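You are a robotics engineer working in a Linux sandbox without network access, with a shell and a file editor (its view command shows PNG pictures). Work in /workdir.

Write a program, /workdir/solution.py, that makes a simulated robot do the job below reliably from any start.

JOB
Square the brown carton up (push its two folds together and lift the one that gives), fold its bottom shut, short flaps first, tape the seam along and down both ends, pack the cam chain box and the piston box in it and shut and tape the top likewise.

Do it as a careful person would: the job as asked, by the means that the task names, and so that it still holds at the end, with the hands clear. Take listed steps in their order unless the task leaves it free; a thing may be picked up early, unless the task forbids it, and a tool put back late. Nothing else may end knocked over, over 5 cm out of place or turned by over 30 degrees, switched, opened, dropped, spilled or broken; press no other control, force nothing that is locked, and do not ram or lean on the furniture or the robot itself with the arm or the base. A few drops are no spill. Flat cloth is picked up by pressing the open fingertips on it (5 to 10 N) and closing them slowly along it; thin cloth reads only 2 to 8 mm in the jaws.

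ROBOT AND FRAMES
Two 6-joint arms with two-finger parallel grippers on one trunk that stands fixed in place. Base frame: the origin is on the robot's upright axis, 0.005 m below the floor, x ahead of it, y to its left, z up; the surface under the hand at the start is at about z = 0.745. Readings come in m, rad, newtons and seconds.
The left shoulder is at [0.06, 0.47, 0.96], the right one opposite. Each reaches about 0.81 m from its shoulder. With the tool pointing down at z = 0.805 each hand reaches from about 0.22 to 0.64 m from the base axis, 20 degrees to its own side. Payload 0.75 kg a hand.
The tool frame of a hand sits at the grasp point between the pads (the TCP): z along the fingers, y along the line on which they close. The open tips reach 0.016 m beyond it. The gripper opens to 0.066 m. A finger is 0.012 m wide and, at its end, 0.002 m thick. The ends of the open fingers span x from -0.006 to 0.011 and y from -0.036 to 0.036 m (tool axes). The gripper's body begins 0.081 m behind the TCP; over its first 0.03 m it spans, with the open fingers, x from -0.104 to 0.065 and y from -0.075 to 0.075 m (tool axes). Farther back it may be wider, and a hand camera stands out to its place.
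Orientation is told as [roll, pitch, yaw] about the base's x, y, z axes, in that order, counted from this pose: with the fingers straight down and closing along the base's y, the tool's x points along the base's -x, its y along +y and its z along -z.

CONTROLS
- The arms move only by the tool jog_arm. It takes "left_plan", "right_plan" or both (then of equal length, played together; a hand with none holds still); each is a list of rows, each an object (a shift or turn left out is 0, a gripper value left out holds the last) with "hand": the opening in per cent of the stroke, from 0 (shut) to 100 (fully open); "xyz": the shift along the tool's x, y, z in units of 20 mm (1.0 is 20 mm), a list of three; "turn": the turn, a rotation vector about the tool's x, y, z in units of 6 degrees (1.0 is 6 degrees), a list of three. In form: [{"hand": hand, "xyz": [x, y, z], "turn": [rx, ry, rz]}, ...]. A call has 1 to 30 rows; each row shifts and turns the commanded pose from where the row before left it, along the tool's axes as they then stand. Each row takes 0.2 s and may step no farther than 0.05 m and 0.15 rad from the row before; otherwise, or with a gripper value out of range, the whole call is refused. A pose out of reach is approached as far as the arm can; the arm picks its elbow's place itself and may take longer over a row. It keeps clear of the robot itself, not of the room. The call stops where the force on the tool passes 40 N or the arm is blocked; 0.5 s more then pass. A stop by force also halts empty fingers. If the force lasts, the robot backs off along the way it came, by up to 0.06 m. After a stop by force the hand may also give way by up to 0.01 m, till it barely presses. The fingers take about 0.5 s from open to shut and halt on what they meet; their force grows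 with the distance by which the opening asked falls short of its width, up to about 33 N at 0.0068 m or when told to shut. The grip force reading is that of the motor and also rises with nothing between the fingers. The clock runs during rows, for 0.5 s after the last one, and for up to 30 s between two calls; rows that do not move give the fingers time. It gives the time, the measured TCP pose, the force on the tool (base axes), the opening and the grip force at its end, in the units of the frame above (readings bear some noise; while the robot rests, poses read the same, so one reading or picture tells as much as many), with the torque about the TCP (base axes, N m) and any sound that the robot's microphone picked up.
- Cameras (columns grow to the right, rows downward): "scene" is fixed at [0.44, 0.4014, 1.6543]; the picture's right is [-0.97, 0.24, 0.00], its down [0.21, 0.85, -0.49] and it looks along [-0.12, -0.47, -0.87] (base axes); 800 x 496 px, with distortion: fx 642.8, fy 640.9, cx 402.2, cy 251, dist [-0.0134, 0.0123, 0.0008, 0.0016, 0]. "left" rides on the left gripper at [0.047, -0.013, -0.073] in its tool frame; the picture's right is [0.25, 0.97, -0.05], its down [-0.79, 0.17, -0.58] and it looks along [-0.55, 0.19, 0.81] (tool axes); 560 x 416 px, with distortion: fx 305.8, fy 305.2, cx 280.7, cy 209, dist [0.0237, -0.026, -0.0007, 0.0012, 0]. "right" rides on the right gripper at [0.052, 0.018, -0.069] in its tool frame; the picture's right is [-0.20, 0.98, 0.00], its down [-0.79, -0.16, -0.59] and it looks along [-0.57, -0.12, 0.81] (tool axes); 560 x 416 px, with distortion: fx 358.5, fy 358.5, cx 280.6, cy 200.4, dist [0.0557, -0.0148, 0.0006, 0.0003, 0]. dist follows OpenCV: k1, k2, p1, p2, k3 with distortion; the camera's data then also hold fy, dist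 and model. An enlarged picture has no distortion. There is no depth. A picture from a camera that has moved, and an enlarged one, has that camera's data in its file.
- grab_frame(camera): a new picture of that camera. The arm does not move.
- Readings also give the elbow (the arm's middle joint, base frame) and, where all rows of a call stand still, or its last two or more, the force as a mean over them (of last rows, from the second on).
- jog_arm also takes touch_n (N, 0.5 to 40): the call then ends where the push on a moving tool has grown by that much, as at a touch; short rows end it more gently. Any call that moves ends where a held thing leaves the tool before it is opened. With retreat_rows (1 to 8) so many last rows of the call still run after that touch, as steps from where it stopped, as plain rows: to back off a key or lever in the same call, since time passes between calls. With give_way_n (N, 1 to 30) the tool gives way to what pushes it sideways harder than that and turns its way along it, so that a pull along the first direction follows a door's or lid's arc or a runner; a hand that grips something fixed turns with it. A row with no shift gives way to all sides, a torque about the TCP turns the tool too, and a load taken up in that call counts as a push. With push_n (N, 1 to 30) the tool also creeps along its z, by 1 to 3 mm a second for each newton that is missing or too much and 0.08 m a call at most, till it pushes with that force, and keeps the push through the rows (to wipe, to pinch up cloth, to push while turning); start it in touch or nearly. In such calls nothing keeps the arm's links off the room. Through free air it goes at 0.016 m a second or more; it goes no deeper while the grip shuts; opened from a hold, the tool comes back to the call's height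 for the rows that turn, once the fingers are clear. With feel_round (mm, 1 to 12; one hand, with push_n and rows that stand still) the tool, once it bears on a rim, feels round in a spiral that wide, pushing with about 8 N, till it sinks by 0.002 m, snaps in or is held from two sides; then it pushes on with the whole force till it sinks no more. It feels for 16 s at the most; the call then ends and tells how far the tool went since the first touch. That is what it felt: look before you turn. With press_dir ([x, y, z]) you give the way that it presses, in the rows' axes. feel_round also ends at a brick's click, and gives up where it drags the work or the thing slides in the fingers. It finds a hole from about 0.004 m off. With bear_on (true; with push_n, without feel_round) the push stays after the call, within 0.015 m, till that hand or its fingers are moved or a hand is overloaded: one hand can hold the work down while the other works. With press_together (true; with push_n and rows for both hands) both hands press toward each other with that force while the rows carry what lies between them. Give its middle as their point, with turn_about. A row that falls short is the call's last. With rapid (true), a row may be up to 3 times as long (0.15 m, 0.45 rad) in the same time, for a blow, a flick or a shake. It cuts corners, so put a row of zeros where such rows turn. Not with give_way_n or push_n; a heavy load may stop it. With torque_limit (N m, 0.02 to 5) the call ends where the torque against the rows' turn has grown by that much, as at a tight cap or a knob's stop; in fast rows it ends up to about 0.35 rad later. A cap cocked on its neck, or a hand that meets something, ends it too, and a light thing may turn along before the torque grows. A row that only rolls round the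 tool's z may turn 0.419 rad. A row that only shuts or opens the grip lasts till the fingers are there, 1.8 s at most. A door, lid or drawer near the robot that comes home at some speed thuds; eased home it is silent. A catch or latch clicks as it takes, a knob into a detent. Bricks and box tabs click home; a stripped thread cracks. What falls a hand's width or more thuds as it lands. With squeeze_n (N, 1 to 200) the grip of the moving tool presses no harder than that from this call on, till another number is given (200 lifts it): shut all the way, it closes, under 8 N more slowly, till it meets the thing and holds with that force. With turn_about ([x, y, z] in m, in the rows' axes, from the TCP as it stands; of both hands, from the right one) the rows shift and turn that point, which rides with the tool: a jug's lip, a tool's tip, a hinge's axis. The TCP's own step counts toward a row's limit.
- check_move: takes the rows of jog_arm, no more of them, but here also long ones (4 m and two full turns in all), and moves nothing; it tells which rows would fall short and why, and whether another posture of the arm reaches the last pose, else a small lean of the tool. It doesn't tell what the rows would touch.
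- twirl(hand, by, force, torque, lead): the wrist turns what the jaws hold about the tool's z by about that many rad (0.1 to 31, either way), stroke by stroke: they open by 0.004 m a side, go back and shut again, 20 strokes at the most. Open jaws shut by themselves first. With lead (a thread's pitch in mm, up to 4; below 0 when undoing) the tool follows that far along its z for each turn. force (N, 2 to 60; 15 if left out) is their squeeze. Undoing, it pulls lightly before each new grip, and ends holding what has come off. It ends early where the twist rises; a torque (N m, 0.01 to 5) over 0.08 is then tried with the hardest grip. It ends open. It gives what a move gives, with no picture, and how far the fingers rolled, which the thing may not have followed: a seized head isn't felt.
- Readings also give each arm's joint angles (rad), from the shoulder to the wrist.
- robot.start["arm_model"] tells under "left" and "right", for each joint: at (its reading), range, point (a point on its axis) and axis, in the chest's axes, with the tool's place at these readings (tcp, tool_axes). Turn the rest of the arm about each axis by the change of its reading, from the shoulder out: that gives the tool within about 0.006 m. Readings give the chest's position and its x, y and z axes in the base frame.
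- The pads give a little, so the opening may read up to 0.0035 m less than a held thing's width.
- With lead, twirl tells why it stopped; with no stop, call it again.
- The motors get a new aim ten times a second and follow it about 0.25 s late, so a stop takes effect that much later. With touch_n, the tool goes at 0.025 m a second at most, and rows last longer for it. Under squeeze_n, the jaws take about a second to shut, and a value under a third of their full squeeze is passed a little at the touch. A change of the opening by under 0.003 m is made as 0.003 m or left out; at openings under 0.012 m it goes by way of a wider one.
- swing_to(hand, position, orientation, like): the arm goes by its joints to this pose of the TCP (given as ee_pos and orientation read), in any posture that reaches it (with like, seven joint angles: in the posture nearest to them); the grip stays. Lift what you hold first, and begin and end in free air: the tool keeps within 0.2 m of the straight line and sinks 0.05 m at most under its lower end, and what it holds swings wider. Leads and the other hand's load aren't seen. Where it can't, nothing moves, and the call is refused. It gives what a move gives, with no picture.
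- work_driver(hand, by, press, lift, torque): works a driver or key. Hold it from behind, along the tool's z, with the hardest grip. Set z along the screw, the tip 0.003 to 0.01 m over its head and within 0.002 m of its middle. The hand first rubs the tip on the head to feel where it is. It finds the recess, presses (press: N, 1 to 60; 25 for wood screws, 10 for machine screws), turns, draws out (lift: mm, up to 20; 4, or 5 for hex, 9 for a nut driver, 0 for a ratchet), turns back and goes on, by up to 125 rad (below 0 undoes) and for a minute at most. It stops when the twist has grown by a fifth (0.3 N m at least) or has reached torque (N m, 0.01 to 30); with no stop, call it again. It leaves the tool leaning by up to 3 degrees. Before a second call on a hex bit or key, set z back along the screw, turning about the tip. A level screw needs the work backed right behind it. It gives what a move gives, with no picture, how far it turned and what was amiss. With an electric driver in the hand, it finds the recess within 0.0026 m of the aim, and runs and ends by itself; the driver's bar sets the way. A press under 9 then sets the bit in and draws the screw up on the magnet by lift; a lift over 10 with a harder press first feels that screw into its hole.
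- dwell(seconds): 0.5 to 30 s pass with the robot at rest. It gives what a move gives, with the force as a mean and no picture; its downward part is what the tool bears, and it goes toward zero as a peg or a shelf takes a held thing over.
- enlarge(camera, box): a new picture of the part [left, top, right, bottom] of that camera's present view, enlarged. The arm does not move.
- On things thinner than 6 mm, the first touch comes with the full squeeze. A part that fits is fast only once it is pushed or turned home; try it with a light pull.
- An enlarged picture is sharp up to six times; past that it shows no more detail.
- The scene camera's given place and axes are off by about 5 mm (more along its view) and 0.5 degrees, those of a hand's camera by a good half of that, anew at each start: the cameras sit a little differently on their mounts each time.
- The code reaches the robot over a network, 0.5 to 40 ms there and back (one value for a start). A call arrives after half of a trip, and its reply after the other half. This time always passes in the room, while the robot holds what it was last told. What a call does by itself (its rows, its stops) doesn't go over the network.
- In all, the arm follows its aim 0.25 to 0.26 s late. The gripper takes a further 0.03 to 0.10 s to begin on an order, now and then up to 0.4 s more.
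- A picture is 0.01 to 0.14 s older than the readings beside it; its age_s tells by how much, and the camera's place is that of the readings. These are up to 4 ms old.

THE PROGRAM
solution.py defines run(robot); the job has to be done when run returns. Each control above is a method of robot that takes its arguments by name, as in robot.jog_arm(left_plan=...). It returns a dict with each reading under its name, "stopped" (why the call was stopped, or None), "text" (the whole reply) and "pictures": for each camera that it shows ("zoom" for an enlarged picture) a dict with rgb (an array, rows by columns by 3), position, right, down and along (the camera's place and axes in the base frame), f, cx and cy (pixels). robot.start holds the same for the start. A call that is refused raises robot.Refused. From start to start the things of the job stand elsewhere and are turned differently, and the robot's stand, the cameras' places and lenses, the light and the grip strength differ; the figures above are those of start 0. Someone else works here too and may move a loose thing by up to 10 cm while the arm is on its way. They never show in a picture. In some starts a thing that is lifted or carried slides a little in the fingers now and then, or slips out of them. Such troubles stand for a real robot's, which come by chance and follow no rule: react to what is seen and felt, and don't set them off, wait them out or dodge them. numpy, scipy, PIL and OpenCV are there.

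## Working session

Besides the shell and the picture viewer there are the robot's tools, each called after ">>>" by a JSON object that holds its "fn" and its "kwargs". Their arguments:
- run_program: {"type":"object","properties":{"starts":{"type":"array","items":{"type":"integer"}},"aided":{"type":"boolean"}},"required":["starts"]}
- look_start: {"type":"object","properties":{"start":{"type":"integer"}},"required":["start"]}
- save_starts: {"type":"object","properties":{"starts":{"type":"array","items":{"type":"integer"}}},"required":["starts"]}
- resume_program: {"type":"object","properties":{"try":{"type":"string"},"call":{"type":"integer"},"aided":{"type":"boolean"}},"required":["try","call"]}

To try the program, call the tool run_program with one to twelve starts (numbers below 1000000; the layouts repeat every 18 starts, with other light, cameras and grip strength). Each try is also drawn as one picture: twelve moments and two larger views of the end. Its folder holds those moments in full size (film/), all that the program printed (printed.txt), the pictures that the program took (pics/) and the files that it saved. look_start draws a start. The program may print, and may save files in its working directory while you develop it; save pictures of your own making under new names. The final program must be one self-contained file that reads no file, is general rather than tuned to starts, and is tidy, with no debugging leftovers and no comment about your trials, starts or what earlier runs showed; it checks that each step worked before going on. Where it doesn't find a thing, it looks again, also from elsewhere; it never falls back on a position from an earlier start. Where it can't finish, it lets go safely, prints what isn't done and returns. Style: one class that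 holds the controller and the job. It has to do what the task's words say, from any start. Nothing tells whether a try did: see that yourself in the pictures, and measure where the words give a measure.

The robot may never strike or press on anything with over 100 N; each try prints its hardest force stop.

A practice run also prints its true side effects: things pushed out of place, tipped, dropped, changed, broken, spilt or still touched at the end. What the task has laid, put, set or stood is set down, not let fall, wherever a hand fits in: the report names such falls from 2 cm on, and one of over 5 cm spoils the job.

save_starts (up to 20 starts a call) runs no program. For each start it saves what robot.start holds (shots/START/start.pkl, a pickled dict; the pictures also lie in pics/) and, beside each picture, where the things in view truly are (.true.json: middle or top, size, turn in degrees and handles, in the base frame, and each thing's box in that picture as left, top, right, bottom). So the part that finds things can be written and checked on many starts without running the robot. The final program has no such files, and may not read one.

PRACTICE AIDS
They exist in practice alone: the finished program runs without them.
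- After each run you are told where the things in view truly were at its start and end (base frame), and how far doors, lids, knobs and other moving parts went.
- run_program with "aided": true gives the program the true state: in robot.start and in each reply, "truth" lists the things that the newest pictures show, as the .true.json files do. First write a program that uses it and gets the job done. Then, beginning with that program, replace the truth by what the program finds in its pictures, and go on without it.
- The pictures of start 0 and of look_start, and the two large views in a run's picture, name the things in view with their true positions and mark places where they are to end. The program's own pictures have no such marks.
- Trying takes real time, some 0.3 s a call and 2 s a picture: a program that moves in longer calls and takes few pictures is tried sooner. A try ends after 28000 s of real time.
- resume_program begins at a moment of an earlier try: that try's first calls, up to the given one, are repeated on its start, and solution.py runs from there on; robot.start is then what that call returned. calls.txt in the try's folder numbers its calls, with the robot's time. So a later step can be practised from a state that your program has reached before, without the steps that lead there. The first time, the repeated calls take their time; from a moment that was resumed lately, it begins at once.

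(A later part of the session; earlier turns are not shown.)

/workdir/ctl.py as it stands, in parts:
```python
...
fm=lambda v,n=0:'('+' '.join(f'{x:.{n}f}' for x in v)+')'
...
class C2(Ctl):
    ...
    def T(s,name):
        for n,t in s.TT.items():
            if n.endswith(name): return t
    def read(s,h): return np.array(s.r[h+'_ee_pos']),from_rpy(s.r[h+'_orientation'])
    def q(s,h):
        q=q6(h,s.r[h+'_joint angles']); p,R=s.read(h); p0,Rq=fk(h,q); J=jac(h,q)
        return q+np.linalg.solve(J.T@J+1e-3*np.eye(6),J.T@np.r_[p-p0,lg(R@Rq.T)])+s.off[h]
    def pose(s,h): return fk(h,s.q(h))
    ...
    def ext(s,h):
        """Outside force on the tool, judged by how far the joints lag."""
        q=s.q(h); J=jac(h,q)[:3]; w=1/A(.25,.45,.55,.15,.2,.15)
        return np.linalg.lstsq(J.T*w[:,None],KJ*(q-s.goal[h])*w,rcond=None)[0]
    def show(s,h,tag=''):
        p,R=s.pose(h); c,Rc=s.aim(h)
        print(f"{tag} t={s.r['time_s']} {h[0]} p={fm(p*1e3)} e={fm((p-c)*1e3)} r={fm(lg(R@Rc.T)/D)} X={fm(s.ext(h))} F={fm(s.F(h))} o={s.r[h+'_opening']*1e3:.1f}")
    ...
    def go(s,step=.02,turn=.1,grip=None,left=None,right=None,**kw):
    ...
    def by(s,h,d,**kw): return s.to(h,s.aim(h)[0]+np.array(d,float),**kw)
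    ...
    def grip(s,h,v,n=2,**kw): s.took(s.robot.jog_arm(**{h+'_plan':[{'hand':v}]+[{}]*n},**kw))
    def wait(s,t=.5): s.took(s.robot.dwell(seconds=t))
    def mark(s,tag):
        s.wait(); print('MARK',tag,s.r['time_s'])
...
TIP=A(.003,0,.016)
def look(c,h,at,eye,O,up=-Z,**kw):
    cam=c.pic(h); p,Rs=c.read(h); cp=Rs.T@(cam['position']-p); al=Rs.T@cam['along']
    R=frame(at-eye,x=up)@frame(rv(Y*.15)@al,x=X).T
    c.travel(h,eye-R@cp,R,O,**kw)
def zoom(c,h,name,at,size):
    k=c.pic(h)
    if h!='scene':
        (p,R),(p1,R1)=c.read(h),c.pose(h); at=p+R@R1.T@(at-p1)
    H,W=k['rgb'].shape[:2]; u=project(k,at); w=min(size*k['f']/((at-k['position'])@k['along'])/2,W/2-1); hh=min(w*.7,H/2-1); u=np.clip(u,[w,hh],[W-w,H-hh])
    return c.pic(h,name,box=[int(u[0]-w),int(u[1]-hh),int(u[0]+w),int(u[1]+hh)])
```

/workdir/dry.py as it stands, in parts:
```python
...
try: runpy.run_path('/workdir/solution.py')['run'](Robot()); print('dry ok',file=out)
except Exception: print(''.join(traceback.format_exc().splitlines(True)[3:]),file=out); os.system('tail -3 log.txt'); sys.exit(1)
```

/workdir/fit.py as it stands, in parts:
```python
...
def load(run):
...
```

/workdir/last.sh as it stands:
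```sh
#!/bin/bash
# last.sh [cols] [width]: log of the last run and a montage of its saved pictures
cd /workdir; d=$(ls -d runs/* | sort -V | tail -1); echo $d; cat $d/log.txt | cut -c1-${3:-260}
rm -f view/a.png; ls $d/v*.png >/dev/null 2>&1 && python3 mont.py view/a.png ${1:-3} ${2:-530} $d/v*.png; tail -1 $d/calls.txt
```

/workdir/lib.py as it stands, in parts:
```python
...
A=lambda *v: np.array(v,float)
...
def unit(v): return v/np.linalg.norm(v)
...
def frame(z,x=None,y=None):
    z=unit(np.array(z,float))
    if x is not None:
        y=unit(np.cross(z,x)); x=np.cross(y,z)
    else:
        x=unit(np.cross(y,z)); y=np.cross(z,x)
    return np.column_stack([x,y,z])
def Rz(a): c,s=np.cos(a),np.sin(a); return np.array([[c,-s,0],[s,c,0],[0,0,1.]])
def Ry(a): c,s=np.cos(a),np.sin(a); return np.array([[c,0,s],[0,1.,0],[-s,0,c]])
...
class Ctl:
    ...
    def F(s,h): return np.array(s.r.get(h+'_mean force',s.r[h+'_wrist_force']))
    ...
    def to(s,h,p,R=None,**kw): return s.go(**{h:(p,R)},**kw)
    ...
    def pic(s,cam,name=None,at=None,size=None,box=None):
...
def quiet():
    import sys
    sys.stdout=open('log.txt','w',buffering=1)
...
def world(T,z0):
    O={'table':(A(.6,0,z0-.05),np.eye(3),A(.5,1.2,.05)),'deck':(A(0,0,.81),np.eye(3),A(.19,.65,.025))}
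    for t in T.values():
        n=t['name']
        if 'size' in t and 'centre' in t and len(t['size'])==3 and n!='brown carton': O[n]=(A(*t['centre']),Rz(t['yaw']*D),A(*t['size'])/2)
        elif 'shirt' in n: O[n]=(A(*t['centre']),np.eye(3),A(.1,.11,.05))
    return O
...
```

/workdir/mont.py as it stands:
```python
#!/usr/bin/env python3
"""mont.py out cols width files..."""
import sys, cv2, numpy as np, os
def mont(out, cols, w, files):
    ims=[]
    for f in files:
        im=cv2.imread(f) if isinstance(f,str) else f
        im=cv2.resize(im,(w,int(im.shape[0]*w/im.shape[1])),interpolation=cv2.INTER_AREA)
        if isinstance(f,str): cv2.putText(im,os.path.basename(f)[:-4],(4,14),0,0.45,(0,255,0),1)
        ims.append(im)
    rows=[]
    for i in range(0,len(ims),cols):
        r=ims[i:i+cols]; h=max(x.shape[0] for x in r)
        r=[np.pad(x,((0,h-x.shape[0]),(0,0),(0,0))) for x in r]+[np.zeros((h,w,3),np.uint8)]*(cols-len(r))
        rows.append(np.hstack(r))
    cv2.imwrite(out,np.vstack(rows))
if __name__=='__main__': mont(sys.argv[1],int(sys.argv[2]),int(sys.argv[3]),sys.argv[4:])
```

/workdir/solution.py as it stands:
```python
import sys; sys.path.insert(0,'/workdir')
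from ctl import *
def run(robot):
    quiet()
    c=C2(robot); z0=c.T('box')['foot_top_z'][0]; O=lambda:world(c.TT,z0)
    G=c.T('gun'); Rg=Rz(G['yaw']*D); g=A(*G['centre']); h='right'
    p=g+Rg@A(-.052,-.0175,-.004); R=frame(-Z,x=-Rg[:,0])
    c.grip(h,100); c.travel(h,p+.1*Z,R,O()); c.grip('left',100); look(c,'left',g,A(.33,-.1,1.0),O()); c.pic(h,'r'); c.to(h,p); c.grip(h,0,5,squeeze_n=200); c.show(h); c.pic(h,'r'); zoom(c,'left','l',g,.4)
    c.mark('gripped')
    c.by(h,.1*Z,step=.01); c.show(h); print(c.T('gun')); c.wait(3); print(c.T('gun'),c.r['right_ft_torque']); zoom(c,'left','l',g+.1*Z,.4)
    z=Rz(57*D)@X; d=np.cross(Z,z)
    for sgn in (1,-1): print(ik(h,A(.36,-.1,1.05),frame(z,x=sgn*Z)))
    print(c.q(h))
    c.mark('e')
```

>>> {"fn": "resume_program", "kwargs": {"try": "016_start14", "call": 52, "aided": true}}

```text
start 14: the program crashed; ended at 73 s after 4 calls; force stops 0; side effects: none; picture: runs/026_start14/film.png
truly, at the start (base frame, m): brown carton middle [0.39, -0.14, 0.749], turned -87.0 degrees; cam chain box middle [0.37, 0.198, 0.761], turned -102.0 degrees; brown carton inside top [0.346, -0.142, 0.836], turned -87.0 degrees; piston box middle [0.479, 0.224, 0.773], turned -32.0 degrees; brown carton left wall middle [0.389, -0.105, 0.756], turned to 2.0 degrees (shut 90.0, open 0.0); brown carton left bottom flap middle [0.299, -0.109, 0.756], turned to 0.0 degrees (shut 90.0, open 0.0); brown carton front bottom flap middle [0.297, -0.145, 0.749], turned to 0.0 degrees (shut 90.0, open 0.0); brown carton left top flap middle [0.479, -0.101, 0.756], turned to 0.0 degrees (shut 90.0, open 0.0); brown carton front top flap middle [0.484, -0.136, 0.749], turned to 0.0 degrees (shut 90.0, open 0.0); brown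 carton back wall middle [0.398, -0.31, 0.759], turned to 178.0 degrees (shut 90.0, open 0.0); brown carton back bottom flap middle [0.305, -0.314, 0.759], turned to 0.0 degrees (shut 90.0, open 0.0); brown carton back top flap middle [0.492, -0.306, 0.759], turned to 0.0 degrees (shut 90.0, open 0.0); brown carton right wall middle [0.4, -0.345, 0.752], turned to 2.0 degrees (shut 90.0, open 0.0); brown carton right bottom flap middle [0.31, -0.349, 0.752], turned to -0.0 degrees (shut 90.0, open 0.0); brown carton right top flap middle [0.49, -0.341, 0.752], turned to -0.0 degrees (shut 90.0, open 0.0); red tape gun middle [0.438, -0.503, 0.776], turned -14.0 degrees
truly, at the end (base frame, m): brown carton middle [0.365, 0.009, 0.749], turned -88.0 degrees; cam chain box middle [0.267, 0.4, 0.761], turned -90.0 degrees; brown carton inside top [0.321, 0.007, 0.836], turned -88.0 degrees; piston box middle [0.396, 0.398, 0.773], turned -90.0 degrees; red tape gun middle [0.438, -0.503, 0.776], turned -14.0 degrees; brown carton left wall middle [0.364, 0.044, 0.756], turned to 2.0 degrees (shut 90.0, open 0.0); brown carton left bottom flap middle [0.274, 0.04, 0.756], turned to 0.0 degrees (shut 90.0, open 0.0); brown carton left top flap middle [0.454, 0.048, 0.756], turned to 0.0 degrees (shut 90.0, open 0.0); brown carton front bottom flap middle [0.272, 0.005, 0.749], turned to 0.0 degrees (shut 90.0, open 0.0); brown carton front top flap middle [0.459, 0.013, 0.749], turned to 0.0 degrees (shut 90.0, open 0.0); brown carton back wall middle [0.372, -0.161, 0.759], turned to 178.0 degrees (shut 90.0, open 0.0); brown carton back bottom flap middle [0.279, -0.164, 0.759], turned to 0.0 degrees (shut 90.0, open 0.0); brown carton back top flap middle [0.466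, -0.157, 0.759], turned to 0.0 degrees (shut 90.0, open 0.0); blue work t-shirt middle [0.591, -0.744, 0.793], its own corners (two of the hem, then the upper outer ends) [[0.542, -0.839, 0.749], [0.563, -0.809, 0.749], [0.625, -0.843, 0.778], [0.61, -0.841, 0.751]], the middle of its top edge [0.616, -0.687, 0.826], 12% lying open; brown carton right wall middle [0.374, -0.196, 0.752], turned to 2.0 degrees (shut 90.0, open 0.0); brown carton right top flap middle [0.464, -0.192, 0.752], turned to -0.0 degrees (shut 90.0, open 0.0)
truly, parts that move: brown carton left wall turns from 90 (shut) to 0 (open) degrees: 2 at the start, 2 to 2 on the way, 2 at the end; brown carton left bottom flap turns from 90 (shut) to 0 (open) degrees: 0 at the start, 0 to 0 on the way, 0 at the end; brown carton front bottom flap turns from 90 (shut) to 0 (open) degrees: 0 at the start, 0 to 0 on the way, 0 at the end; brown carton left top flap turns from 90 (shut) to 0 (open) degrees: 0 at the start, 0 to 0 on the way, 0 at the end; brown carton front top flap turns from 90 (shut) to 0 (open) degrees: 0 at the start, 0 to 0 on the way, 0 at the end; brown carton back wall turns from 90 (shut) to 0 (open) degrees: 178 at the start, 178 to 178 on the way, 178 at the end; brown carton back bottom flap turns from 90 (shut) to 0 (open) degrees: 0 at the start, 0 to 0 on the way, 0 at the end; brown carton back top flap turns from 90 (shut) to 0 (open) degrees: 0 at the start, 0 to 0 on the way, 0 at the end
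Traceback (most recent call last):
  File "solution.py", line 8, in run
    c.grip(h,100); c.travel(h,p+.1*Z,R,O()); c.grip('left',100); look(c,'left',g,A(.33,-.1,1.0),O()); c.pic(h,'r'); c.to(h,p); c.grip(h,0,5,squeeze_n=200); c.show(h); c.pic(h,'r'); zoom(c,'left','l',g,.4)
                                                                 ~~~~^^^^^^^^^^^^^^^^^^^^^^^^^^^^^^^
  File "/workdir/ctl.py", line 142, in look
    c.travel(h,eye-R@cp,R,O,**kw)
    ~~~~~~~~^^^^^^^^^^^^^^^^^^^^^
  File "/workdir/ctl.py", line 111, in travel
    if not S: raise Stop(f'unreachable {h} {p}')
              ^^^^^^^^^^^^^^^^^^^^^^^^^^^^^^^^^^
ctl.Stop: unreachable left [ 0.3443 -0.1796  0.9653]
```

```bash
cd /workdir; ./last.sh 2 560
```

```text
runs/026_start14
state from /workdir/runs/016_start14/tr2.pkl
56 73.0 s grab_frame
```

View /workdir/view/a.png

```text
The path /workdir/view/a.png does not exist. Please provide a valid path.
```

```bash
cd /workdir; sed -i 's/A(.33,-.1,1.0)/A(.33,-.03,1.0)/' solution.py; python3 dry.py 026 56; cat /tmp/dry_start14/log.txt | tail -4
```

```text
dry ok
[array([0.814 , 0.0133, 2.329 , 2.8852, 0.7882, 0.1828]), array([ 0.814 ,  0.0133,  2.329 , -0.2564, -0.7882, -2.9588])]
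[array([ 0.814 ,  0.0133,  2.329 ,  2.8852,  0.7882, -2.9588]), array([ 0.814 ,  0.0133,  2.329 , -0.2564, -0.7882,  0.1828])]
[-0.1152  0.0916  2.1294  0.      0.9206  0.1292]
MARK e 90.0
```

```bash
cd /workdir; cat > solution.py <<'EOF'
import sys; sys.path.insert(0,'/workdir')
from ctl import *
def run(robot):
    quiet()
    c=C2(robot); z0=c.T('box')['foot_top_z'][0]; O=lambda:world(c.TT,z0)
    G=c.T('gun'); Rg=Rz(G['yaw']*D); g=A(*G['centre']); h='right'
    p=g+Rg@A(-.052,-.0175,-.004); R=frame(-Z,x=-Rg[:,0])
    look(c,'left',g,A(.33,-.03,1.0),O()); c.pic(h,'r'); c.to(h,p); c.grip(h,0,5,squeeze_n=200); c.show(h); c.pic(h,'r'); zoom(c,'left','l',g,.4)
    def rel(tag=''):
        G=c.T('gun'); p,R=c.pose(h); print(tag,'gun in tool',fm((A(*G['centre'])-p)@R*1e3),fm((A(*G['handles'][0])-p)@R*1e3),G['yaw'],G['tilt'],G['time'],c.r['right_ft_torque']); c.show(h)
    rel(); c.mark('gripped')
    c.by(h,.1*Z,step=.01); rel(); c.wait(3); rel(); zoom(c,'left','l',g+.1*Z,.4)
    look(c,'left',A(.4,-.05,.85),A(.38,.25,.88),O())
    c.by(h,.2*Z); rel()
    c.to(h,A(.4,-.05,1.02),frame(Y,x=Z)); rel(); print(c.q(h)); c.pic('left','l'); zoom(c,'left','l',A(.37,-.05,.83),.12); c.pic(h,'r')
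    c.mark('e')
EOF
python3 dry.py 026 56
```

```text
dry ok
```

>>> {"fn": "resume_program", "kwargs": {"try": "026_start14", "call": 56, "aided": true}}

```text
start 14: the program ran to its end; ended at 103 s after 22 calls; force stops 0; side effects: carton gun is still touched; picture: runs/027_start14/film.png
truly, at the start (base frame, m): brown carton middle [0.39, -0.14, 0.749], turned -87.0 degrees; cam chain box middle [0.37, 0.198, 0.761], turned -102.0 degrees; brown carton inside top [0.346, -0.142, 0.836], turned -87.0 degrees; piston box middle [0.479, 0.224, 0.773], turned -32.0 degrees; brown carton left wall middle [0.389, -0.105, 0.756], turned to 2.0 degrees (shut 90.0, open 0.0); brown carton left bottom flap middle [0.299, -0.109, 0.756], turned to 0.0 degrees (shut 90.0, open 0.0); brown carton front bottom flap middle [0.297, -0.145, 0.749], turned to 0.0 degrees (shut 90.0, open 0.0); brown carton left top flap middle [0.479, -0.101, 0.756], turned to 0.0 degrees (shut 90.0, open 0.0); brown carton front top flap middle [0.484, -0.136, 0.749], turned to 0.0 degrees (shut 90.0, open 0.0); brown carton back wall middle [0.398, -0.31, 0.759], turned to 178.0 degrees (shut 90.0, open 0.0); brown carton back bottom flap middle [0.305, -0.314, 0.759], turned to 0.0 degrees (shut 90.0, open 0.0); brown carton back top flap middle [0.492, -0.306, 0.759], turned to 0.0 degrees (shut 90.0, open 0.0); brown carton right wall middle [0.4, -0.345, 0.752], turned to 2.0 degrees (shut 90.0, open 0.0); brown carton right bottom flap middle [0.31, -0.349, 0.752], turned to -0.0 degrees (shut 90.0, open 0.0); brown carton right top flap middle [0.49, -0.341, 0.752], turned to -0.0 degrees (shut 90.0, open 0.0); red tape gun middle [0.438, -0.503,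 0.776], turned -14.0 degrees
truly, at the end (base frame, m): cam chain box middle [0.267, 0.4, 0.761], turned -90.0 degrees; brown carton inside top [0.321, 0.007, 0.836], turned -88.0 degrees; piston box middle [0.396, 0.398, 0.773], turned -90.0 degrees; red tape gun middle [0.414, -0.012, 0.955], turned 91.0 degrees; brown carton left wall middle [0.364, 0.044, 0.756], turned to 2.0 degrees (shut 90.0, open 0.0); brown carton left top flap middle [0.454, 0.048, 0.756], turned to 0.0 degrees (shut 90.0, open 0.0); brown carton left bottom flap middle [0.274, 0.04, 0.756], turned to 0.0 degrees (shut 90.0, open 0.0); brown carton back wall middle [0.372, -0.161, 0.759], turned to 178.0 degrees (shut 90.0, open 0.0); brown carton back top flap middle [0.466, -0.157, 0.759], turned to 0.0 degrees (shut 90.0, open 0.0); brown carton right wall middle [0.374, -0.196, 0.752], turned to 2.0 degrees (shut 90.0, open 0.0); brown carton back bottom flap middle [0.279, -0.164, 0.759], turned to 0.0 degrees (shut 90.0, open 0.0); brown carton right top flap middle [0.464, -0.192, 0.752], turned to -0.0 degrees (shut 90.0, open 0.0); brown carton right bottom flap middle [0.284, -0.199, 0.752], turned to 0.0 degrees (shut 90.0, open 0.0); blue towel tub middle [0.64, 0.424, 0.775], turned -94.0 degrees; yellow towel middle [0.662, 0.424, 0.778], its own corners [[0.629, 0.42, 0.752], [0.57, 0.352, 0.765], [0.588, 0.388, 0.792], [0.749, 0.529, 0.768]], 21% lying open; carton leaflet middle [0.775, -0.204, 0.88], turned -101.0 degrees
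truly, parts that move: brown carton left wall turns from 90 (shut) to 0 (open) degrees: 2 at the start, 2 to 2 on the way, 2 at the end; brown carton left bottom flap turns from 90 (shut) to 0 (open) degrees: 0 at the start, 0 to 0 on the way, 0 at the end; brown carton front bottom flap turns from 90 (shut) to 0 (open) degrees: 0 at the start, 0 to 0 on the way, 0 at the end; brown carton left top flap turns from 90 (shut) to 0 (open) degrees: 0 at the start, 0 to 0 on the way, 0 at the end; brown carton front top flap turns from 90 (shut) to 0 (open) degrees: 0 at the start, 0 to 0 on the way, 0 at the end; brown carton back wall turns from 90 (shut) to 0 (open) degrees: 178 at the start, 178 to 178 on the way, 178 at the end; brown carton back bottom flap turns from 90 (shut) to 0 (open) degrees: 0 at the start, 0 to 0 on the way, 0 at the end; brown carton back top flap turns from 90 (shut) to 0 (open) degrees: 0 at the start, 0 to 0 on the way, 0 at the end
```

```bash
cd /workdir; ./last.sh 3 520
```

```text
runs/027_start14
state from /workdir/runs/026_start14/tr2.pkl
 t=80.9 r p=(381 -508 771) e=(-3 -1 -1) r=(-0 0 0) X=(-0 -1 -1) F=(0 -0 6) o=21.8
 gun in tool (-55 18 -5) (39 0 -5) -13.0 0 80.9 [0.07, -0.14, -0.01]
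 t=80.9 r p=(381 -508 771) e=(-3 -1 -1) r=(-0 0 0) X=(-0 -1 -1) F=(0 -0 6) o=21.8
MARK gripped 82.1
 gun in tool (-54 17 26) (28 2 -18) -14.0 28 84.6 [-0.11, -0.1, 0.0]
 t=84.6 r p=(382 -509 868) e=(-1 -2 -4) r=(-0 1 0) X=(1 -1 -5) F=(2 -1 -14) o=21.8
 gun in tool (-55 18 26) (28 2 -18) -14.0 29 88.1 [-0.17, 0.06, 0.06]
 t=88.1 r p=(383 -509 869) e=(-0 -2 -3) r=(-0 1 0) X=(1 -1 -4) F=(2 -0 -13) o=21.8
 gun in tool (-52 19 36) (22 2 -21) -15.0 39 96.1 [-0.09, -0.01, 0.01]
 t=96.1 r p=(384 -510 1069) e=(0 -2 -3) r=(-0 1 -0) X=(-1 -1 -2) F=(2 -1 -12) o=21.8
 gun in tool (-57 16 37) (18 -1 -20) 92.0 126 101.5 [-0.04, 0.07, 0.36]
 t=101.5 r p=(398 -49 1013) e=(-2 1 -7) r=(-1 0 0) X=(0 2 -3) F=(-12 -9 -1) o=21.8
[0.5783 0.4177 1.8533 1.9479 1.131  0.7996]
MARK e 102.6
78 102.6 s dwell
```

View /workdir/view/a.png

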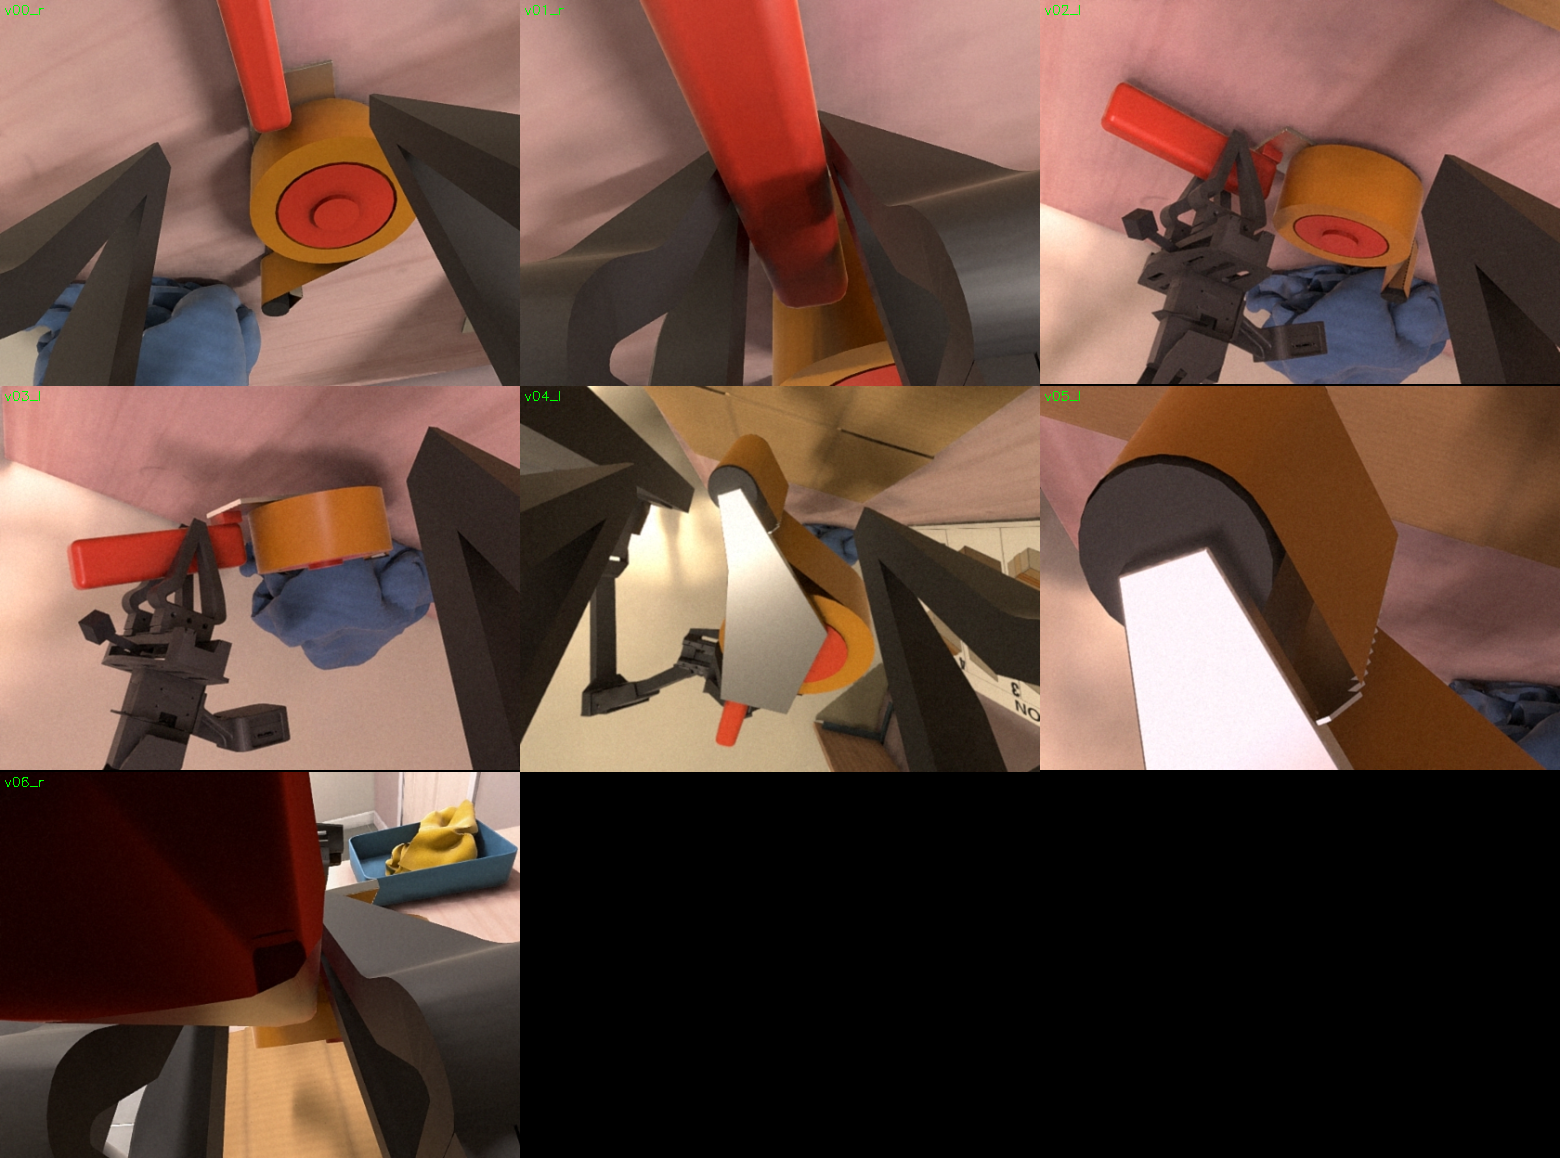

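```bash
cd /workdir
cat > solution.py <<'EOF'
import sys; sys.path.insert(0,'/workdir')
from ctl import *
def run(robot):
    quiet()
    c=C2(robot); z0=c.T('box')['foot_top_z'][0]; O=lambda:world(c.TT,z0); h='right'
    def grasp():
        G=c.T('gun'); p,R=c.pose(h); g=(A(*G['centre'])-p)@R; d=g-(A(*G['handles'][0])-p)@R; x=unit(d*A(1,0,1))
        return g,np.column_stack([x,Y,np.cross(x,Y)]),np.arctan2(x[2],-x[0])/D,d[1]
    g,Rg,_,_=grasp(); ro=g+Rg@A(.141,-.05,0); c.load[h]=(.33,g+Rg@A(.02,0,0))
    def at(p,a):
        R=Ry(-a*D)@frame(-Y,x=-Z)@Rg.T; return (p-R@ro,R)
    def rel(tag=''):
        p,R=c.pose(h); k=grasp(); print(tag,'roller',fm((p+R@ro-z0*Z)*1e3),'gun',fm(k[0]*1e3),round(k[2]),round(k[3]*1e3),'X',fm(c.ext(h)),'F',fm(c.F(h)),c.r['right_ft_torque'],c.T('left wall')['centre'],[t for t in c.r['truth'] if 'tape' in t['name'] and 'gun' not in t['name']])
    def pics():
        p,R=c.pose(h); c.pic('left','l'); zoom(c,'scene','s',A(.42,-.1,z0+.02),.3)
    c.to(h,*at(A(.48,-.1,z0+.06),0)); rel()
    R=frame(-Z-.6*Y,x=Y); p=A(.39,.1,z0+.008)-R@TIP
    c.go(left=[(p+.05*Z,R),(p-.008*Z,R)]); c.show('left')
    for z in (.035,.028,.025,.022,.019):
        c.to(h,*at(A(.48,-.1,z0+z),0),step=.005); rel(z)
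    pics(); c.mark('down')
    for x in (.47,.46,.44,.41,.38,.35):
        c.to(h,*at(A(x,-.1,z0+z),0),step=.005); rel(x)
    pics(); c.mark('rolled')
    for a in (-20,-35,-45,-50,-55):
        c.to(h,*at(A(x,-.1,z0+z),a),step=.01); rel(a)
    pics(); c.mark('tilted')
    for x in (.34,.33):
        c.to(h,*at(A(x,-.1,z0+z),a),step=.005); rel(x)
    for z in (.03,.045,.06):
        c.to(h,*at(A(x,-.1,z0+z),a),step=.005); rel(z)
    pics(); c.mark('e')
EOF
python3 dry.py 027 78
```

```text
-20 roller (350 -100 19) gun (43 -39 72) 78 41 X (-0 -0 0) F (-12 -10 -0) [-0.08, 0.07, 0.38] [0.364, 0.044, 0.756] []
-35 roller (350 -100 19) gun (36 -90 77) 84 57 X (-0 -0 0) F (-12 -10 -0) [-0.08, 0.07, 0.38] [0.364, 0.044, 0.756] []
-45 roller (350 -100 19) gun (26 -123 84) 90 65 X (-0 -0 0) F (-12 -10 -0) [-0.08, 0.07, 0.38] [0.364, 0.044, 0.756] []
         ~~~~~~~~~~~~~~~~~~~~~~~~~~~~~~~~~~~~~~~~~~~~~^^^^^^^^^
  File "/workdir/solution.py", line 26, in run
    c.to(h,*at(A(x,-.1,z0+z),a),step=.01); rel(a)
    ~~~~^^^^^^^^^^^^^^^^^^^^^^^^^^^^^^^^^
  File "/workdir/lib.py", line 113, in to
    def to(s,h,p,R=None,**kw): return s.go(**{h:(p,R)},**kw)
                                      ~~~~^^^^^^^^^^^^^^^^^^
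  File "/workdir/ctl.py", line 94, in go
    for t in np.arange(1,n+1)/n: Q[h].append(s.solve(h,cur[h][0]+(tg[h][0]-cur[h][0])*t,rv(w*t)@cur[h][1],Q[h][-1]))
                                             ~~~~~~~^^^^^^^^^^^^^^^^^^^^^^^^^^^^^^^^^^^^^^^^^^^^^^^^^^^^^^^^^^^^^^^
  File "/workdir/ctl.py", line 82, in solve
    if not S: raise Stop(f'unreachable {h} {p}')
              ^^^^^^^^^^^^^^^^^^^^^^^^^^^^^^^^^^
ctl.Stop: unreachable right [ 0.5323 -0.095   0.8743]
```

```bash
cd /workdir; sed -i 's/,-\.1,z0/,-.17,z0/g; s/p=A(.39,.1,z0+.008)/p=A(.39,.0,z0+.011)/; s/-Z-.6\*Y/-Z-.9*Y/' solution.py; sed -i "s/os.system('tail -3 log.txt')/os.system('tail -1 log.txt')/; s/''.join(traceback.format_exc().splitlines(True)\[3:\])/''.join(l for l in traceback.format_exc().splitlines(True)[3:] if not l.startswith('    '))/" dry.py; python3 dry.py 027 78
```

```text
-50 roller (350 -170 19) gun (62 -138 145) 94 69 X (-0 -0 -0) F (-12 -10 -0) [-0.08, 0.07, 0.38] [0.364, 0.044, 0.756] []
  File "/workdir/solution.py", line 26, in run
  File "/workdir/lib.py", line 113, in to
  File "/workdir/ctl.py", line 94, in go
  File "/workdir/ctl.py", line 82, in solve
ctl.Stop: unreachable right [ 0.5411 -0.165   0.858 ]
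```

```bash
cd /workdir; sed -i 's/.38,.35):/.37,.32):/; s/in (.34,.33)/in (.31,.30)/' solution.py; python3 dry.py 027 78
```

```text
dry ok
```

>>> {"fn": "resume_program", "kwargs": {"try": "027_start14", "call": 78, "aided": true}}

```text
start 14: the program ran to its end; ended at 139 s after 39 calls; force stops 0; side effects: parts carton left is still touched; parts carton left top is still touched; carton gun is still touched; picture: runs/028_start14/film.png
truly, at the start (base frame, m): brown carton middle [0.39, -0.14, 0.749], turned -87.0 degrees; cam chain box middle [0.37, 0.198, 0.761], turned -102.0 degrees; brown carton inside top [0.346, -0.142, 0.836], turned -87.0 degrees; piston box middle [0.479, 0.224, 0.773], turned -32.0 degrees; brown carton left wall middle [0.389, -0.105, 0.756], turned to 2.0 degrees (shut 90.0, open 0.0); brown carton left bottom flap middle [0.299, -0.109, 0.756], turned to 0.0 degrees (shut 90.0, open 0.0); brown carton front bottom flap middle [0.297, -0.145, 0.749], turned to 0.0 degrees (shut 90.0, open 0.0); brown carton left top flap middle [0.479, -0.101, 0.756], turned to 0.0 degrees (shut 90.0, open 0.0); brown carton front top flap middle [0.484, -0.136, 0.749], turned to 0.0 degrees (shut 90.0, open 0.0); brown carton back wall middle [0.398, -0.31, 0.759], turned to 178.0 degrees (shut 90.0, open 0.0); brown carton back bottom flap middle [0.305, -0.314, 0.759], turned to 0.0 degrees (shut 90.0, open 0.0); brown carton back top flap middle [0.492, -0.306, 0.759], turned to 0.0 degrees (shut 90.0, open 0.0); brown carton right wall middle [0.4, -0.345, 0.752], turned to 2.0 degrees (shut 90.0, open 0.0); brown carton right bottom flap middle [0.31, -0.349, 0.752], turned to -0.0 degrees (shut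 90.0, open 0.0); brown carton right top flap middle [0.49, -0.341, 0.752], turned to -0.0 degrees (shut 90.0, open 0.0); red tape gun middle [0.438, -0.503, 0.776], turned -14.0 degrees
truly, at the end (base frame, m): brown carton middle [0.368, 0.004, 0.749], turned -88.0 degrees; cam chain box middle [0.267, 0.4, 0.761], turned -90.0 degrees; brown carton inside top [0.324, 0.002, 0.836], turned -88.0 degrees; piston box middle [0.396, 0.398, 0.773], turned -90.0 degrees; brown carton left wall middle [0.367, 0.039, 0.756], turned to 2.0 degrees (shut 90.0, open 0.0); brown carton front top flap middle [0.462, 0.008, 0.749], turned to 0.0 degrees (shut 90.0, open 0.0); brown carton left top flap middle [0.457, 0.042, 0.756], turned to 0.3 degrees (shut 90.0, open 0.0); red tape gun middle [0.445, -0.169, 0.846], turned -177.0 degrees; brown carton front bottom flap middle [0.275, 0.0, 0.749], turned to 0.0 degrees (shut 90.0, open 0.0); brown carton left bottom flap middle [0.277, 0.035, 0.756], turned to 0.0 degrees (shut 90.0, open 0.0); brown carton back top flap middle [0.469, -0.162, 0.759], turned to 0.4 degrees (shut 90.0, open 0.0); brown carton back wall middle [0.375, -0.166, 0.759], turned to 178.0 degrees (shut 90.0, open 0.0); brown carton right wall middle [0.377, -0.201, 0.752], turned to 2.0 degrees (shut 90.0, open 0.0); brown carton back bottom flap middle [0.281, -0.17, 0.759], turned to 0.2 degrees (shut 90.0, open 0.0); carton leaflet middle [0.775, -0.204, 0.88], turned -101.0 degrees
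truly, parts that move: brown carton left wall turns from 90 (shut) to 0 (open) degrees: 2 at the start, 2 to 2 on the way, 2 at the end; brown carton left bottom flap turns from 90 (shut) to 0 (open) degrees: 0 at the start, 0 to 0 on the way, 0 at the end; brown carton front bottom flap turns from 90 (shut) to 0 (open) degrees: 0 at the start, 0 to 0 on the way, 0 at the end; brown carton left top flap turns from 90 (shut) to 0 (open) degrees: 0 at the start, 0 to 0.3 on the way, 0.3 at the end; brown carton front top flap turns from 90 (shut) to 0 (open) degrees: 0 at the start, 0 to 0 on the way, 0 at the end; brown carton back wall turns from 90 (shut) to 0 (open) degrees: 178 at the start, 178 to 178 on the way, 178 at the end; brown carton back bottom flap turns from 90 (shut) to 0 (open) degrees: 0 at the start, 0 to 0.2 on the way, 0.2 at the end; brown carton back top flap turns from 90 (shut) to 0 (open) degrees: 0 at the start, 0 to 0.5 on the way, 0.4 at the end
```

```bash
cd /workdir; ./last.sh 4 400
```

```text
runs/028_start14
state from /workdir/runs/027_start14/tr2.pkl
 roller (480 -167 65) gun (-55 15 38) 37 17 X (0 0 1) F (-20 -4 -7) [0.19, -0.07, -0.3] [0.364, 0.044, 0.756] []
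 t=107.9 l p=(394 2 777) e=(4 -6 13) r=(-1 -1 0) X=(-0 -1 4) F=(-10 14 15) o=65.8
0.035 roller (481 -167 41) gun (-55 15 38) 38 17 X (-1 -1 2) F (2 1 3) [-0.11, 0.29, 0.36] [0.366, 0.04, 0.756] []
0.028 roller (481 -167 33) gun (-55 15 38) 38 17 X (-0 -0 2) F (3 1 2) [-0.12, 0.28, 0.38] [0.366, 0.04, 0.756] []
0.025 roller (482 -167 30) gun (-54 15 38) 38 16 X (0 -0 2) F (3 -1 2) [-0.11, 0.26, 0.33] [0.366, 0.04, 0.756] []
0.022 roller (482 -167 27) gun (-55 15 38) 38 16 X (0 -0 2) F (3 0 2) [-0.09, 0.27, 0.37] [0.366, 0.04, 0.756] []
0.019 roller (481 -167 24) gun (-55 15 38) 37 18 X (-1 -1 2) F (4 1 4) [-0.09, 0.3, 0.36] [0.366, 0.04, 0.756] []
MARK down 113.7
0.47 roller (470 -164 24) gun (-55 14 38) 37 16 X (0 1 1) F (21 5 -3) [-0.04, 0.35, 0.3] [0.366, 0.039, 0.756] []
0.46 roller (462 -165 24) gun (-55 14 38) 37 17 X (1 1 2) F (21 5 -3) [-0.14, 0.29, 0.33] [0.366, 0.039, 0.756] []
0.44 roller (441 -165 24) gun (-55 14 38) 37 17 X (1 2 1) F (19 5 -3) [-0.18, 0.28, 0.3] [0.366, 0.039, 0.756] []
0.41 roller (413 -164 24) gun (-55 15 38) 37 16 X (2 2 1) F (17 4 -3) [-0.12, 0.32, 0.31] [0.366, 0.039, 0.756] []
0.37 roller (371 -164 24) gun (-54 15 38) 37 17 X (1 1 2) F (17 5 -3) [-0.01, 0.29, 0.35] [0.366, 0.039, 0.756] []
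0.32 roller (321 -165 24) gun (-55 15 37) 37 17 X (-0 1 2) F (16 6 -3) [-0.05, 0.28, 0.32] [0.366, 0.039, 0.756] []
MARK rolled 124.5
-20 roller (320 -167 23) gun (-56 15 38) 37 16 X (-0 -0 2) F (-16 -5 -2) [0.07, -0.04, -0.29] [0.367, 0.039, 0.756] []
-35 roller (322 -168 24) gun (-56 15 38) 37 16 X (-0 -0 2) F (-18 -5 -2) [-0.24, -0.39, -0.21] [0.367, 0.039, 0.756] []
-45 roller (323 -163 35) gun (-56 16 37) 36 16 X (-0 -1 5) F (-19 -4 6) [-0.46, -0.09, -0.13] [0.367, 0.039, 0.756] []
-50 roller (325 -159 45) gun (-57 16 35) 35 16 X (0 -2 9) F (-18 -4 12) [-0.33, 0.22, -0.19] [0.367, 0.039, 0.756] []
-55 roller (330 -157 54) gun (-58 15 35) 33 14 X (1 -2 11) F (-15 -4 16) [-0.24, 0.38, -0.28] [0.367, 0.039, 0.756] []
MARK tilted 132.7
0.31 roller (326 -156 51) gun (-57 16 34) 33 15 X (2 -1 11) F (26 4 10) [0.28, 0.4, 0.25] [0.367, 0.039, 0.756] []
0.3 roller (316 -155 51) gun (-57 17 33) 33 16 X (2 -2 12) F (24 3 11) [0.31, 0.39, 0.23] [0.367, 0.039, 0.756] []
0.03 roller (307 -159 54) gun (-57 16 34) 33 16 X (0 -1 9) F (26 6 3) [0.14, 0.05, 0.15] [0.367, 0.039, 0.756] []
0.045 roller (305 -162 54) gun (-57 17 35) 34 17 X (2 1 4) F (24 6 -6) [0.27, -0.48, -0.48] [0.367, 0.039, 0.756] []
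0.06 roller (297 -166 60) gun (-56 17 34) 34 18 X (-0 1 -0) F (5 3 -13) [0.05, -0.43, -0.43] [0.367, 0.039, 0.756] []
MARK e 139.1
117 139.1 s dwell
```

View /workdir/view/a.png

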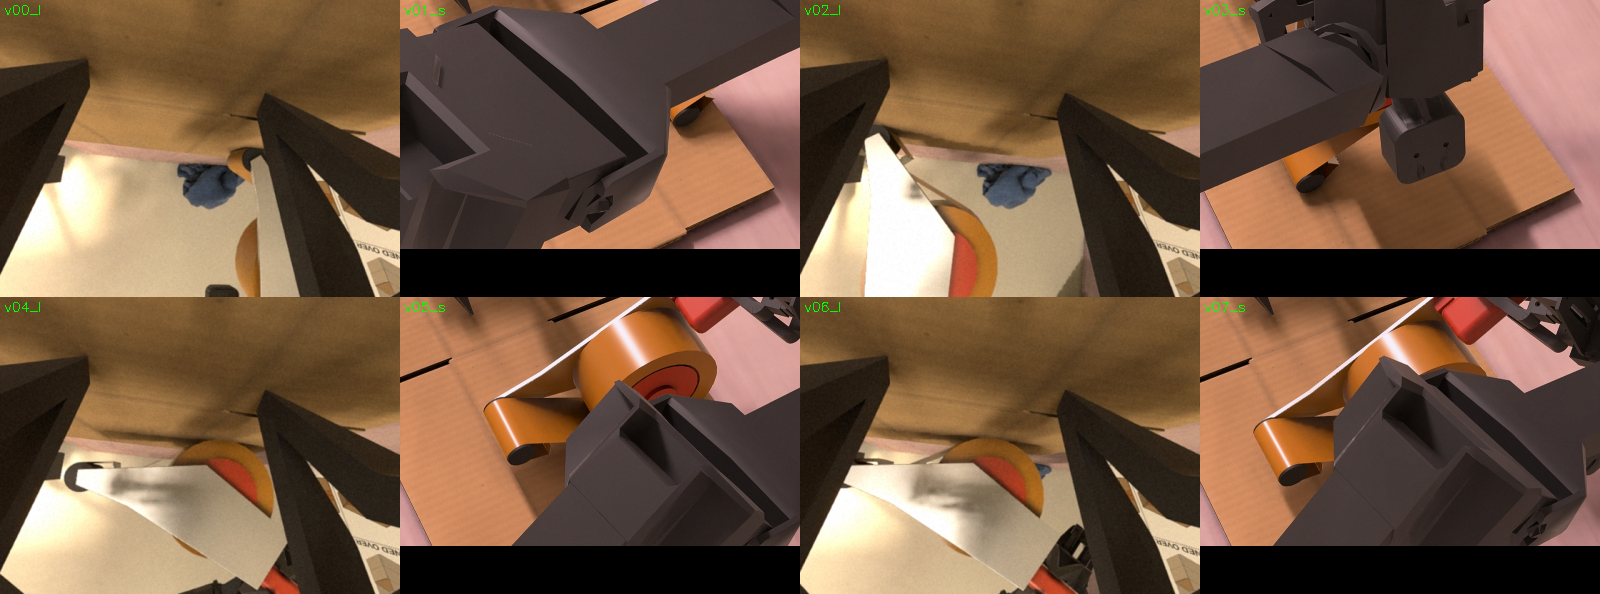

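```bash
cd /workdir; grep " 113.7 s" runs/028_start14/calls.txt; python3 - <<'EOF'
s=open('solution.py').read()
a=s.index("    c.to(h,*at(A(.48,-.17,z0+.06),0))")
s=s[:a].replace("c.pic('left','l'); zoom","zoom(c,'left','l',p+R@ro+.02*X,.14); zoom")+"""    for z in (.016,.013,.01,.007):
        c.to(h,*at(A(.48,-.17,z0+z),0),step=.005); rel(z)
    pics(); c.mark('down')
    for x in (.47,.46,.44,.41,.37):
        c.to(h,*at(A(x,-.17,z0+z),0),step=.005); rel(x)
    pics(); c.mark('rolled'); print(c.r['text'][-300:],[t['name'] for t in c.r['truth']])
    for a in (-30,):
        c.to(h,*at(A(x,-.17,z0+z),a),step=.01); rel(a)
    pics(); c.mark('tilted')
    for z in (.02,.035,.05):
        c.to(h,*at(A(x,-.17,z0+z),a),step=.005); rel(z)
    pics(); c.mark('e')
"""
open('solution.py','w').write(s)
EOF
python3 dry.py 028 89
```

```text
89 113.7 s dwell
dry ok
```

>>> {"fn": "resume_program", "kwargs": {"try": "028_start14", "call": 89, "aided": true}}

```text
start 14: the program ran to its end; ended at 135 s after 33 calls; force stops 0; side effects: parts carton left is still touched; parts carton left top is still touched; carton gun is still touched; picture: runs/029_start14/film.png
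truly, at the start (base frame, m): brown carton middle [0.39, -0.14, 0.749], turned -87.0 degrees; cam chain box middle [0.37, 0.198, 0.761], turned -102.0 degrees; brown carton inside top [0.346, -0.142, 0.836], turned -87.0 degrees; piston box middle [0.479, 0.224, 0.773], turned -32.0 degrees; brown carton left wall middle [0.389, -0.105, 0.756], turned to 2.0 degrees (shut 90.0, open 0.0); brown carton left bottom flap middle [0.299, -0.109, 0.756], turned to 0.0 degrees (shut 90.0, open 0.0); brown carton front bottom flap middle [0.297, -0.145, 0.749], turned to 0.0 degrees (shut 90.0, open 0.0); brown carton left top flap middle [0.479, -0.101, 0.756], turned to 0.0 degrees (shut 90.0, open 0.0); brown carton front top flap middle [0.484, -0.136, 0.749], turned to 0.0 degrees (shut 90.0, open 0.0); brown carton back wall middle [0.398, -0.31, 0.759], turned to 178.0 degrees (shut 90.0, open 0.0); brown carton back bottom flap middle [0.305, -0.314, 0.759], turned to 0.0 degrees (shut 90.0, open 0.0); brown carton back top flap middle [0.492, -0.306, 0.759], turned to 0.0 degrees (shut 90.0, open 0.0); brown carton right wall middle [0.4, -0.345, 0.752], turned to 2.0 degrees (shut 90.0, open 0.0); brown carton right bottom flap middle [0.31, -0.349, 0.752], turned to -0.0 degrees (shut 90.0, open 0.0); brown carton right top flap middle [0.49, -0.341, 0.752], turned to -0.0 degrees (shut 90.0, open 0.0); red tape gun middle [0.438, -0.503, 0.776], turned -14.0 degrees
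truly, at the end (base frame, m): cam chain box middle [0.267, 0.4, 0.761], turned -90.0 degrees; brown carton inside top [0.324, 0.002, 0.836], turned -87.0 degrees; piston box middle [0.396, 0.398, 0.773], turned -90.0 degrees; brown carton left wall middle [0.367, 0.039, 0.756], turned to 2.0 degrees (shut 90.0, open 0.0); brown carton front top flap middle [0.462, 0.008, 0.749], turned to 0.0 degrees (shut 90.0, open 0.0); brown carton left top flap middle [0.456, 0.043, 0.756], turned to 0.3 degrees (shut 90.0, open 0.0); red tape gun middle [0.485, -0.169, 0.891], turned -179.0 degrees; brown carton front bottom flap middle [0.274, 0.0, 0.749], turned to 0.0 degrees (shut 90.0, open 0.0); brown carton left bottom flap middle [0.277, 0.035, 0.756], turned to 0.0 degrees (shut 90.0, open 0.0); brown carton back wall middle [0.376, -0.166, 0.759], turned to 178.0 degrees (shut 90.0, open 0.0); brown carton back top flap middle [0.469, -0.162, 0.759], turned to 0.4 degrees (shut 90.0, open 0.0); brown carton back bottom flap middle [0.282, -0.17, 0.759], turned to 0.0 degrees (shut 90.0, open 0.0); brown carton right wall middle [0.377, -0.201, 0.752], turned to 2.0 degrees (shut 90.0, open 0.0); brown carton right top flap middle [0.467, -0.197, 0.752], turned to -0.1 degrees (shut 90.0, open 0.0); brown carton right bottom flap middle [0.287, -0.205, 0.752], turned to 0.0 degrees (shut 90.0, open 0.0); carton leaflet middle [0.775, -0.204, 0.88], turned -101.0 degrees
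truly, parts that move: brown carton left wall turns from 90 (shut) to 0 (open) degrees: 2 at the start, 2 to 2 on the way, 2 at the end; brown carton left bottom flap turns from 90 (shut) to 0 (open) degrees: 0 at the start, 0 to 0 on the way, 0 at the end; brown carton front bottom flap turns from 90 (shut) to 0 (open) degrees: 0 at the start, 0 to 0 on the way, 0 at the end; brown carton left top flap turns from 90 (shut) to 0 (open) degrees: 0 at the start, 0 to 0.3 on the way, 0.3 at the end; brown carton front top flap turns from 90 (shut) to 0 (open) degrees: 0 at the start, 0 to 0 on the way, 0 at the end; brown carton back wall turns from 90 (shut) to 0 (open) degrees: 178 at the start, 178 to 178 on the way, 178 at the end; brown carton back bottom flap turns from 90 (shut) to 0 (open) degrees: 0 at the start, 0 to 0 on the way, 0 at the end; brown carton back top flap turns from 90 (shut) to 0 (open) degrees: 0 at the start, 0 to 0.5 on the way, 0.4 at the end
```

```bash
cd /workdir; ./last.sh 4 400 150
```

```text
runs/029_start14
state from /workdir/runs/028_start14/tr2.pkl
0.016 roller (482 -165 26) gun (-55 15 38) 37 17 X (-1 -1 3) F (4 1 6) [-0.19, 0.46, 0.34] [0.366, 0.039, 0.756] []
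0.013 roller (483 -164 25) gun (-55 14 38) 37 16 X (-1 -1 4) F (4 0 7) [-0.25, 0.48, 0.35] [0.366, 0.039, 0.756] []
0.01 roller (484 -162 25) gun (-56 14 38) 37 15 X (-1 -1 5) F (7 0 9) [-0.19, 0.48, 0.37] [0.366, 0.039, 0.756] []
0.007 roller (485 -159 24) gun (-56 14 36) 36 15 X (1 0 5) F (7 2 10) [-0.21, 0.54, 0.31] [0.366, 0.039, 0.756] []
MARK down 118.0
0.47 roller (476 -158 24) gun (-55 14 36) 35 15 X (1 1 5) F (19 5 3) [0.09, 0.35, 0.28] [0.366, 0.039, 0.756] []
0.46 roller (466 -159 25) gun (-56 14 36) 35 16 X (0 0 6) F (18 4 4) [0.11, 0.37, 0.29] [0.366, 0.039, 0.756] []
0.44 roller (447 -159 25) gun (-56 14 36) 35 15 X (0 0 6) F (17 4 3) [0.04, 0.37, 0.28] [0.366, 0.039, 0.756] []
0.41 roller (417 -158 25) gun (-56 14 36) 35 16 X (1 0 6) F (16 4 4) [0.09, 0.35, 0.27] [0.366, 0.039, 0.756] []
0.37 roller (378 -157 25) gun (-56 14 36) 35 15 X (1 -0 7) F (14 4 5) [-0.02, 0.42, 0.35] [0.366, 0.039, 0.756] []
MARK rolled 126.2
_ft_torque: [-0.02, 0.45, 0.35]
right_opening: 0.0218
right_grip_force: 28.5
right_joint angles: [0.379, 0.182, 0.0, 1.916, 1.21, 0.956, 1.323]
right_elbow: [0.1649, -0.4279, 1.2441]
chest position: [-0.0002, 0.0002, 0.96]
chest axes: [[1.0, 0.0, 0.0002], [0.0, 1.0, -0.0001], [-0.0002, 0.0001, 1.0]] ['cam chain box', 'brown carton inside', 'piston box', 'brown carton lef
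-30 roller (370 -166 15) gun (-56 12 38) 37 11 X (-1 -0 3) F (-20 -4 -1) [0.08, -0.01, -0.34] [0.366, 0.039, 0.756] []
MARK tilted 130.1
0.02 roller (368 -167 23) gun (-56 15 38) 36 15 X (0 0 0) F (0 1 -12) [0.11, -0.11, -0.37] [0.366, 0.039, 0.756] []
0.035 roller (370 -168 33) gun (-56 16 38) 37 16 X (1 1 -1) F (-0 0 -14) [0.16, -0.32, -0.34] [0.367, 0.039, 0.756] []
0.05 roller (370 -168 49) gun (-56 16 38) 36 16 X (1 1 -0) F (0 2 -13) [0.15, -0.33, -0.38] [0.367, 0.039, 0.756] []
MARK e 134.7
122 134.7 s dwell
```

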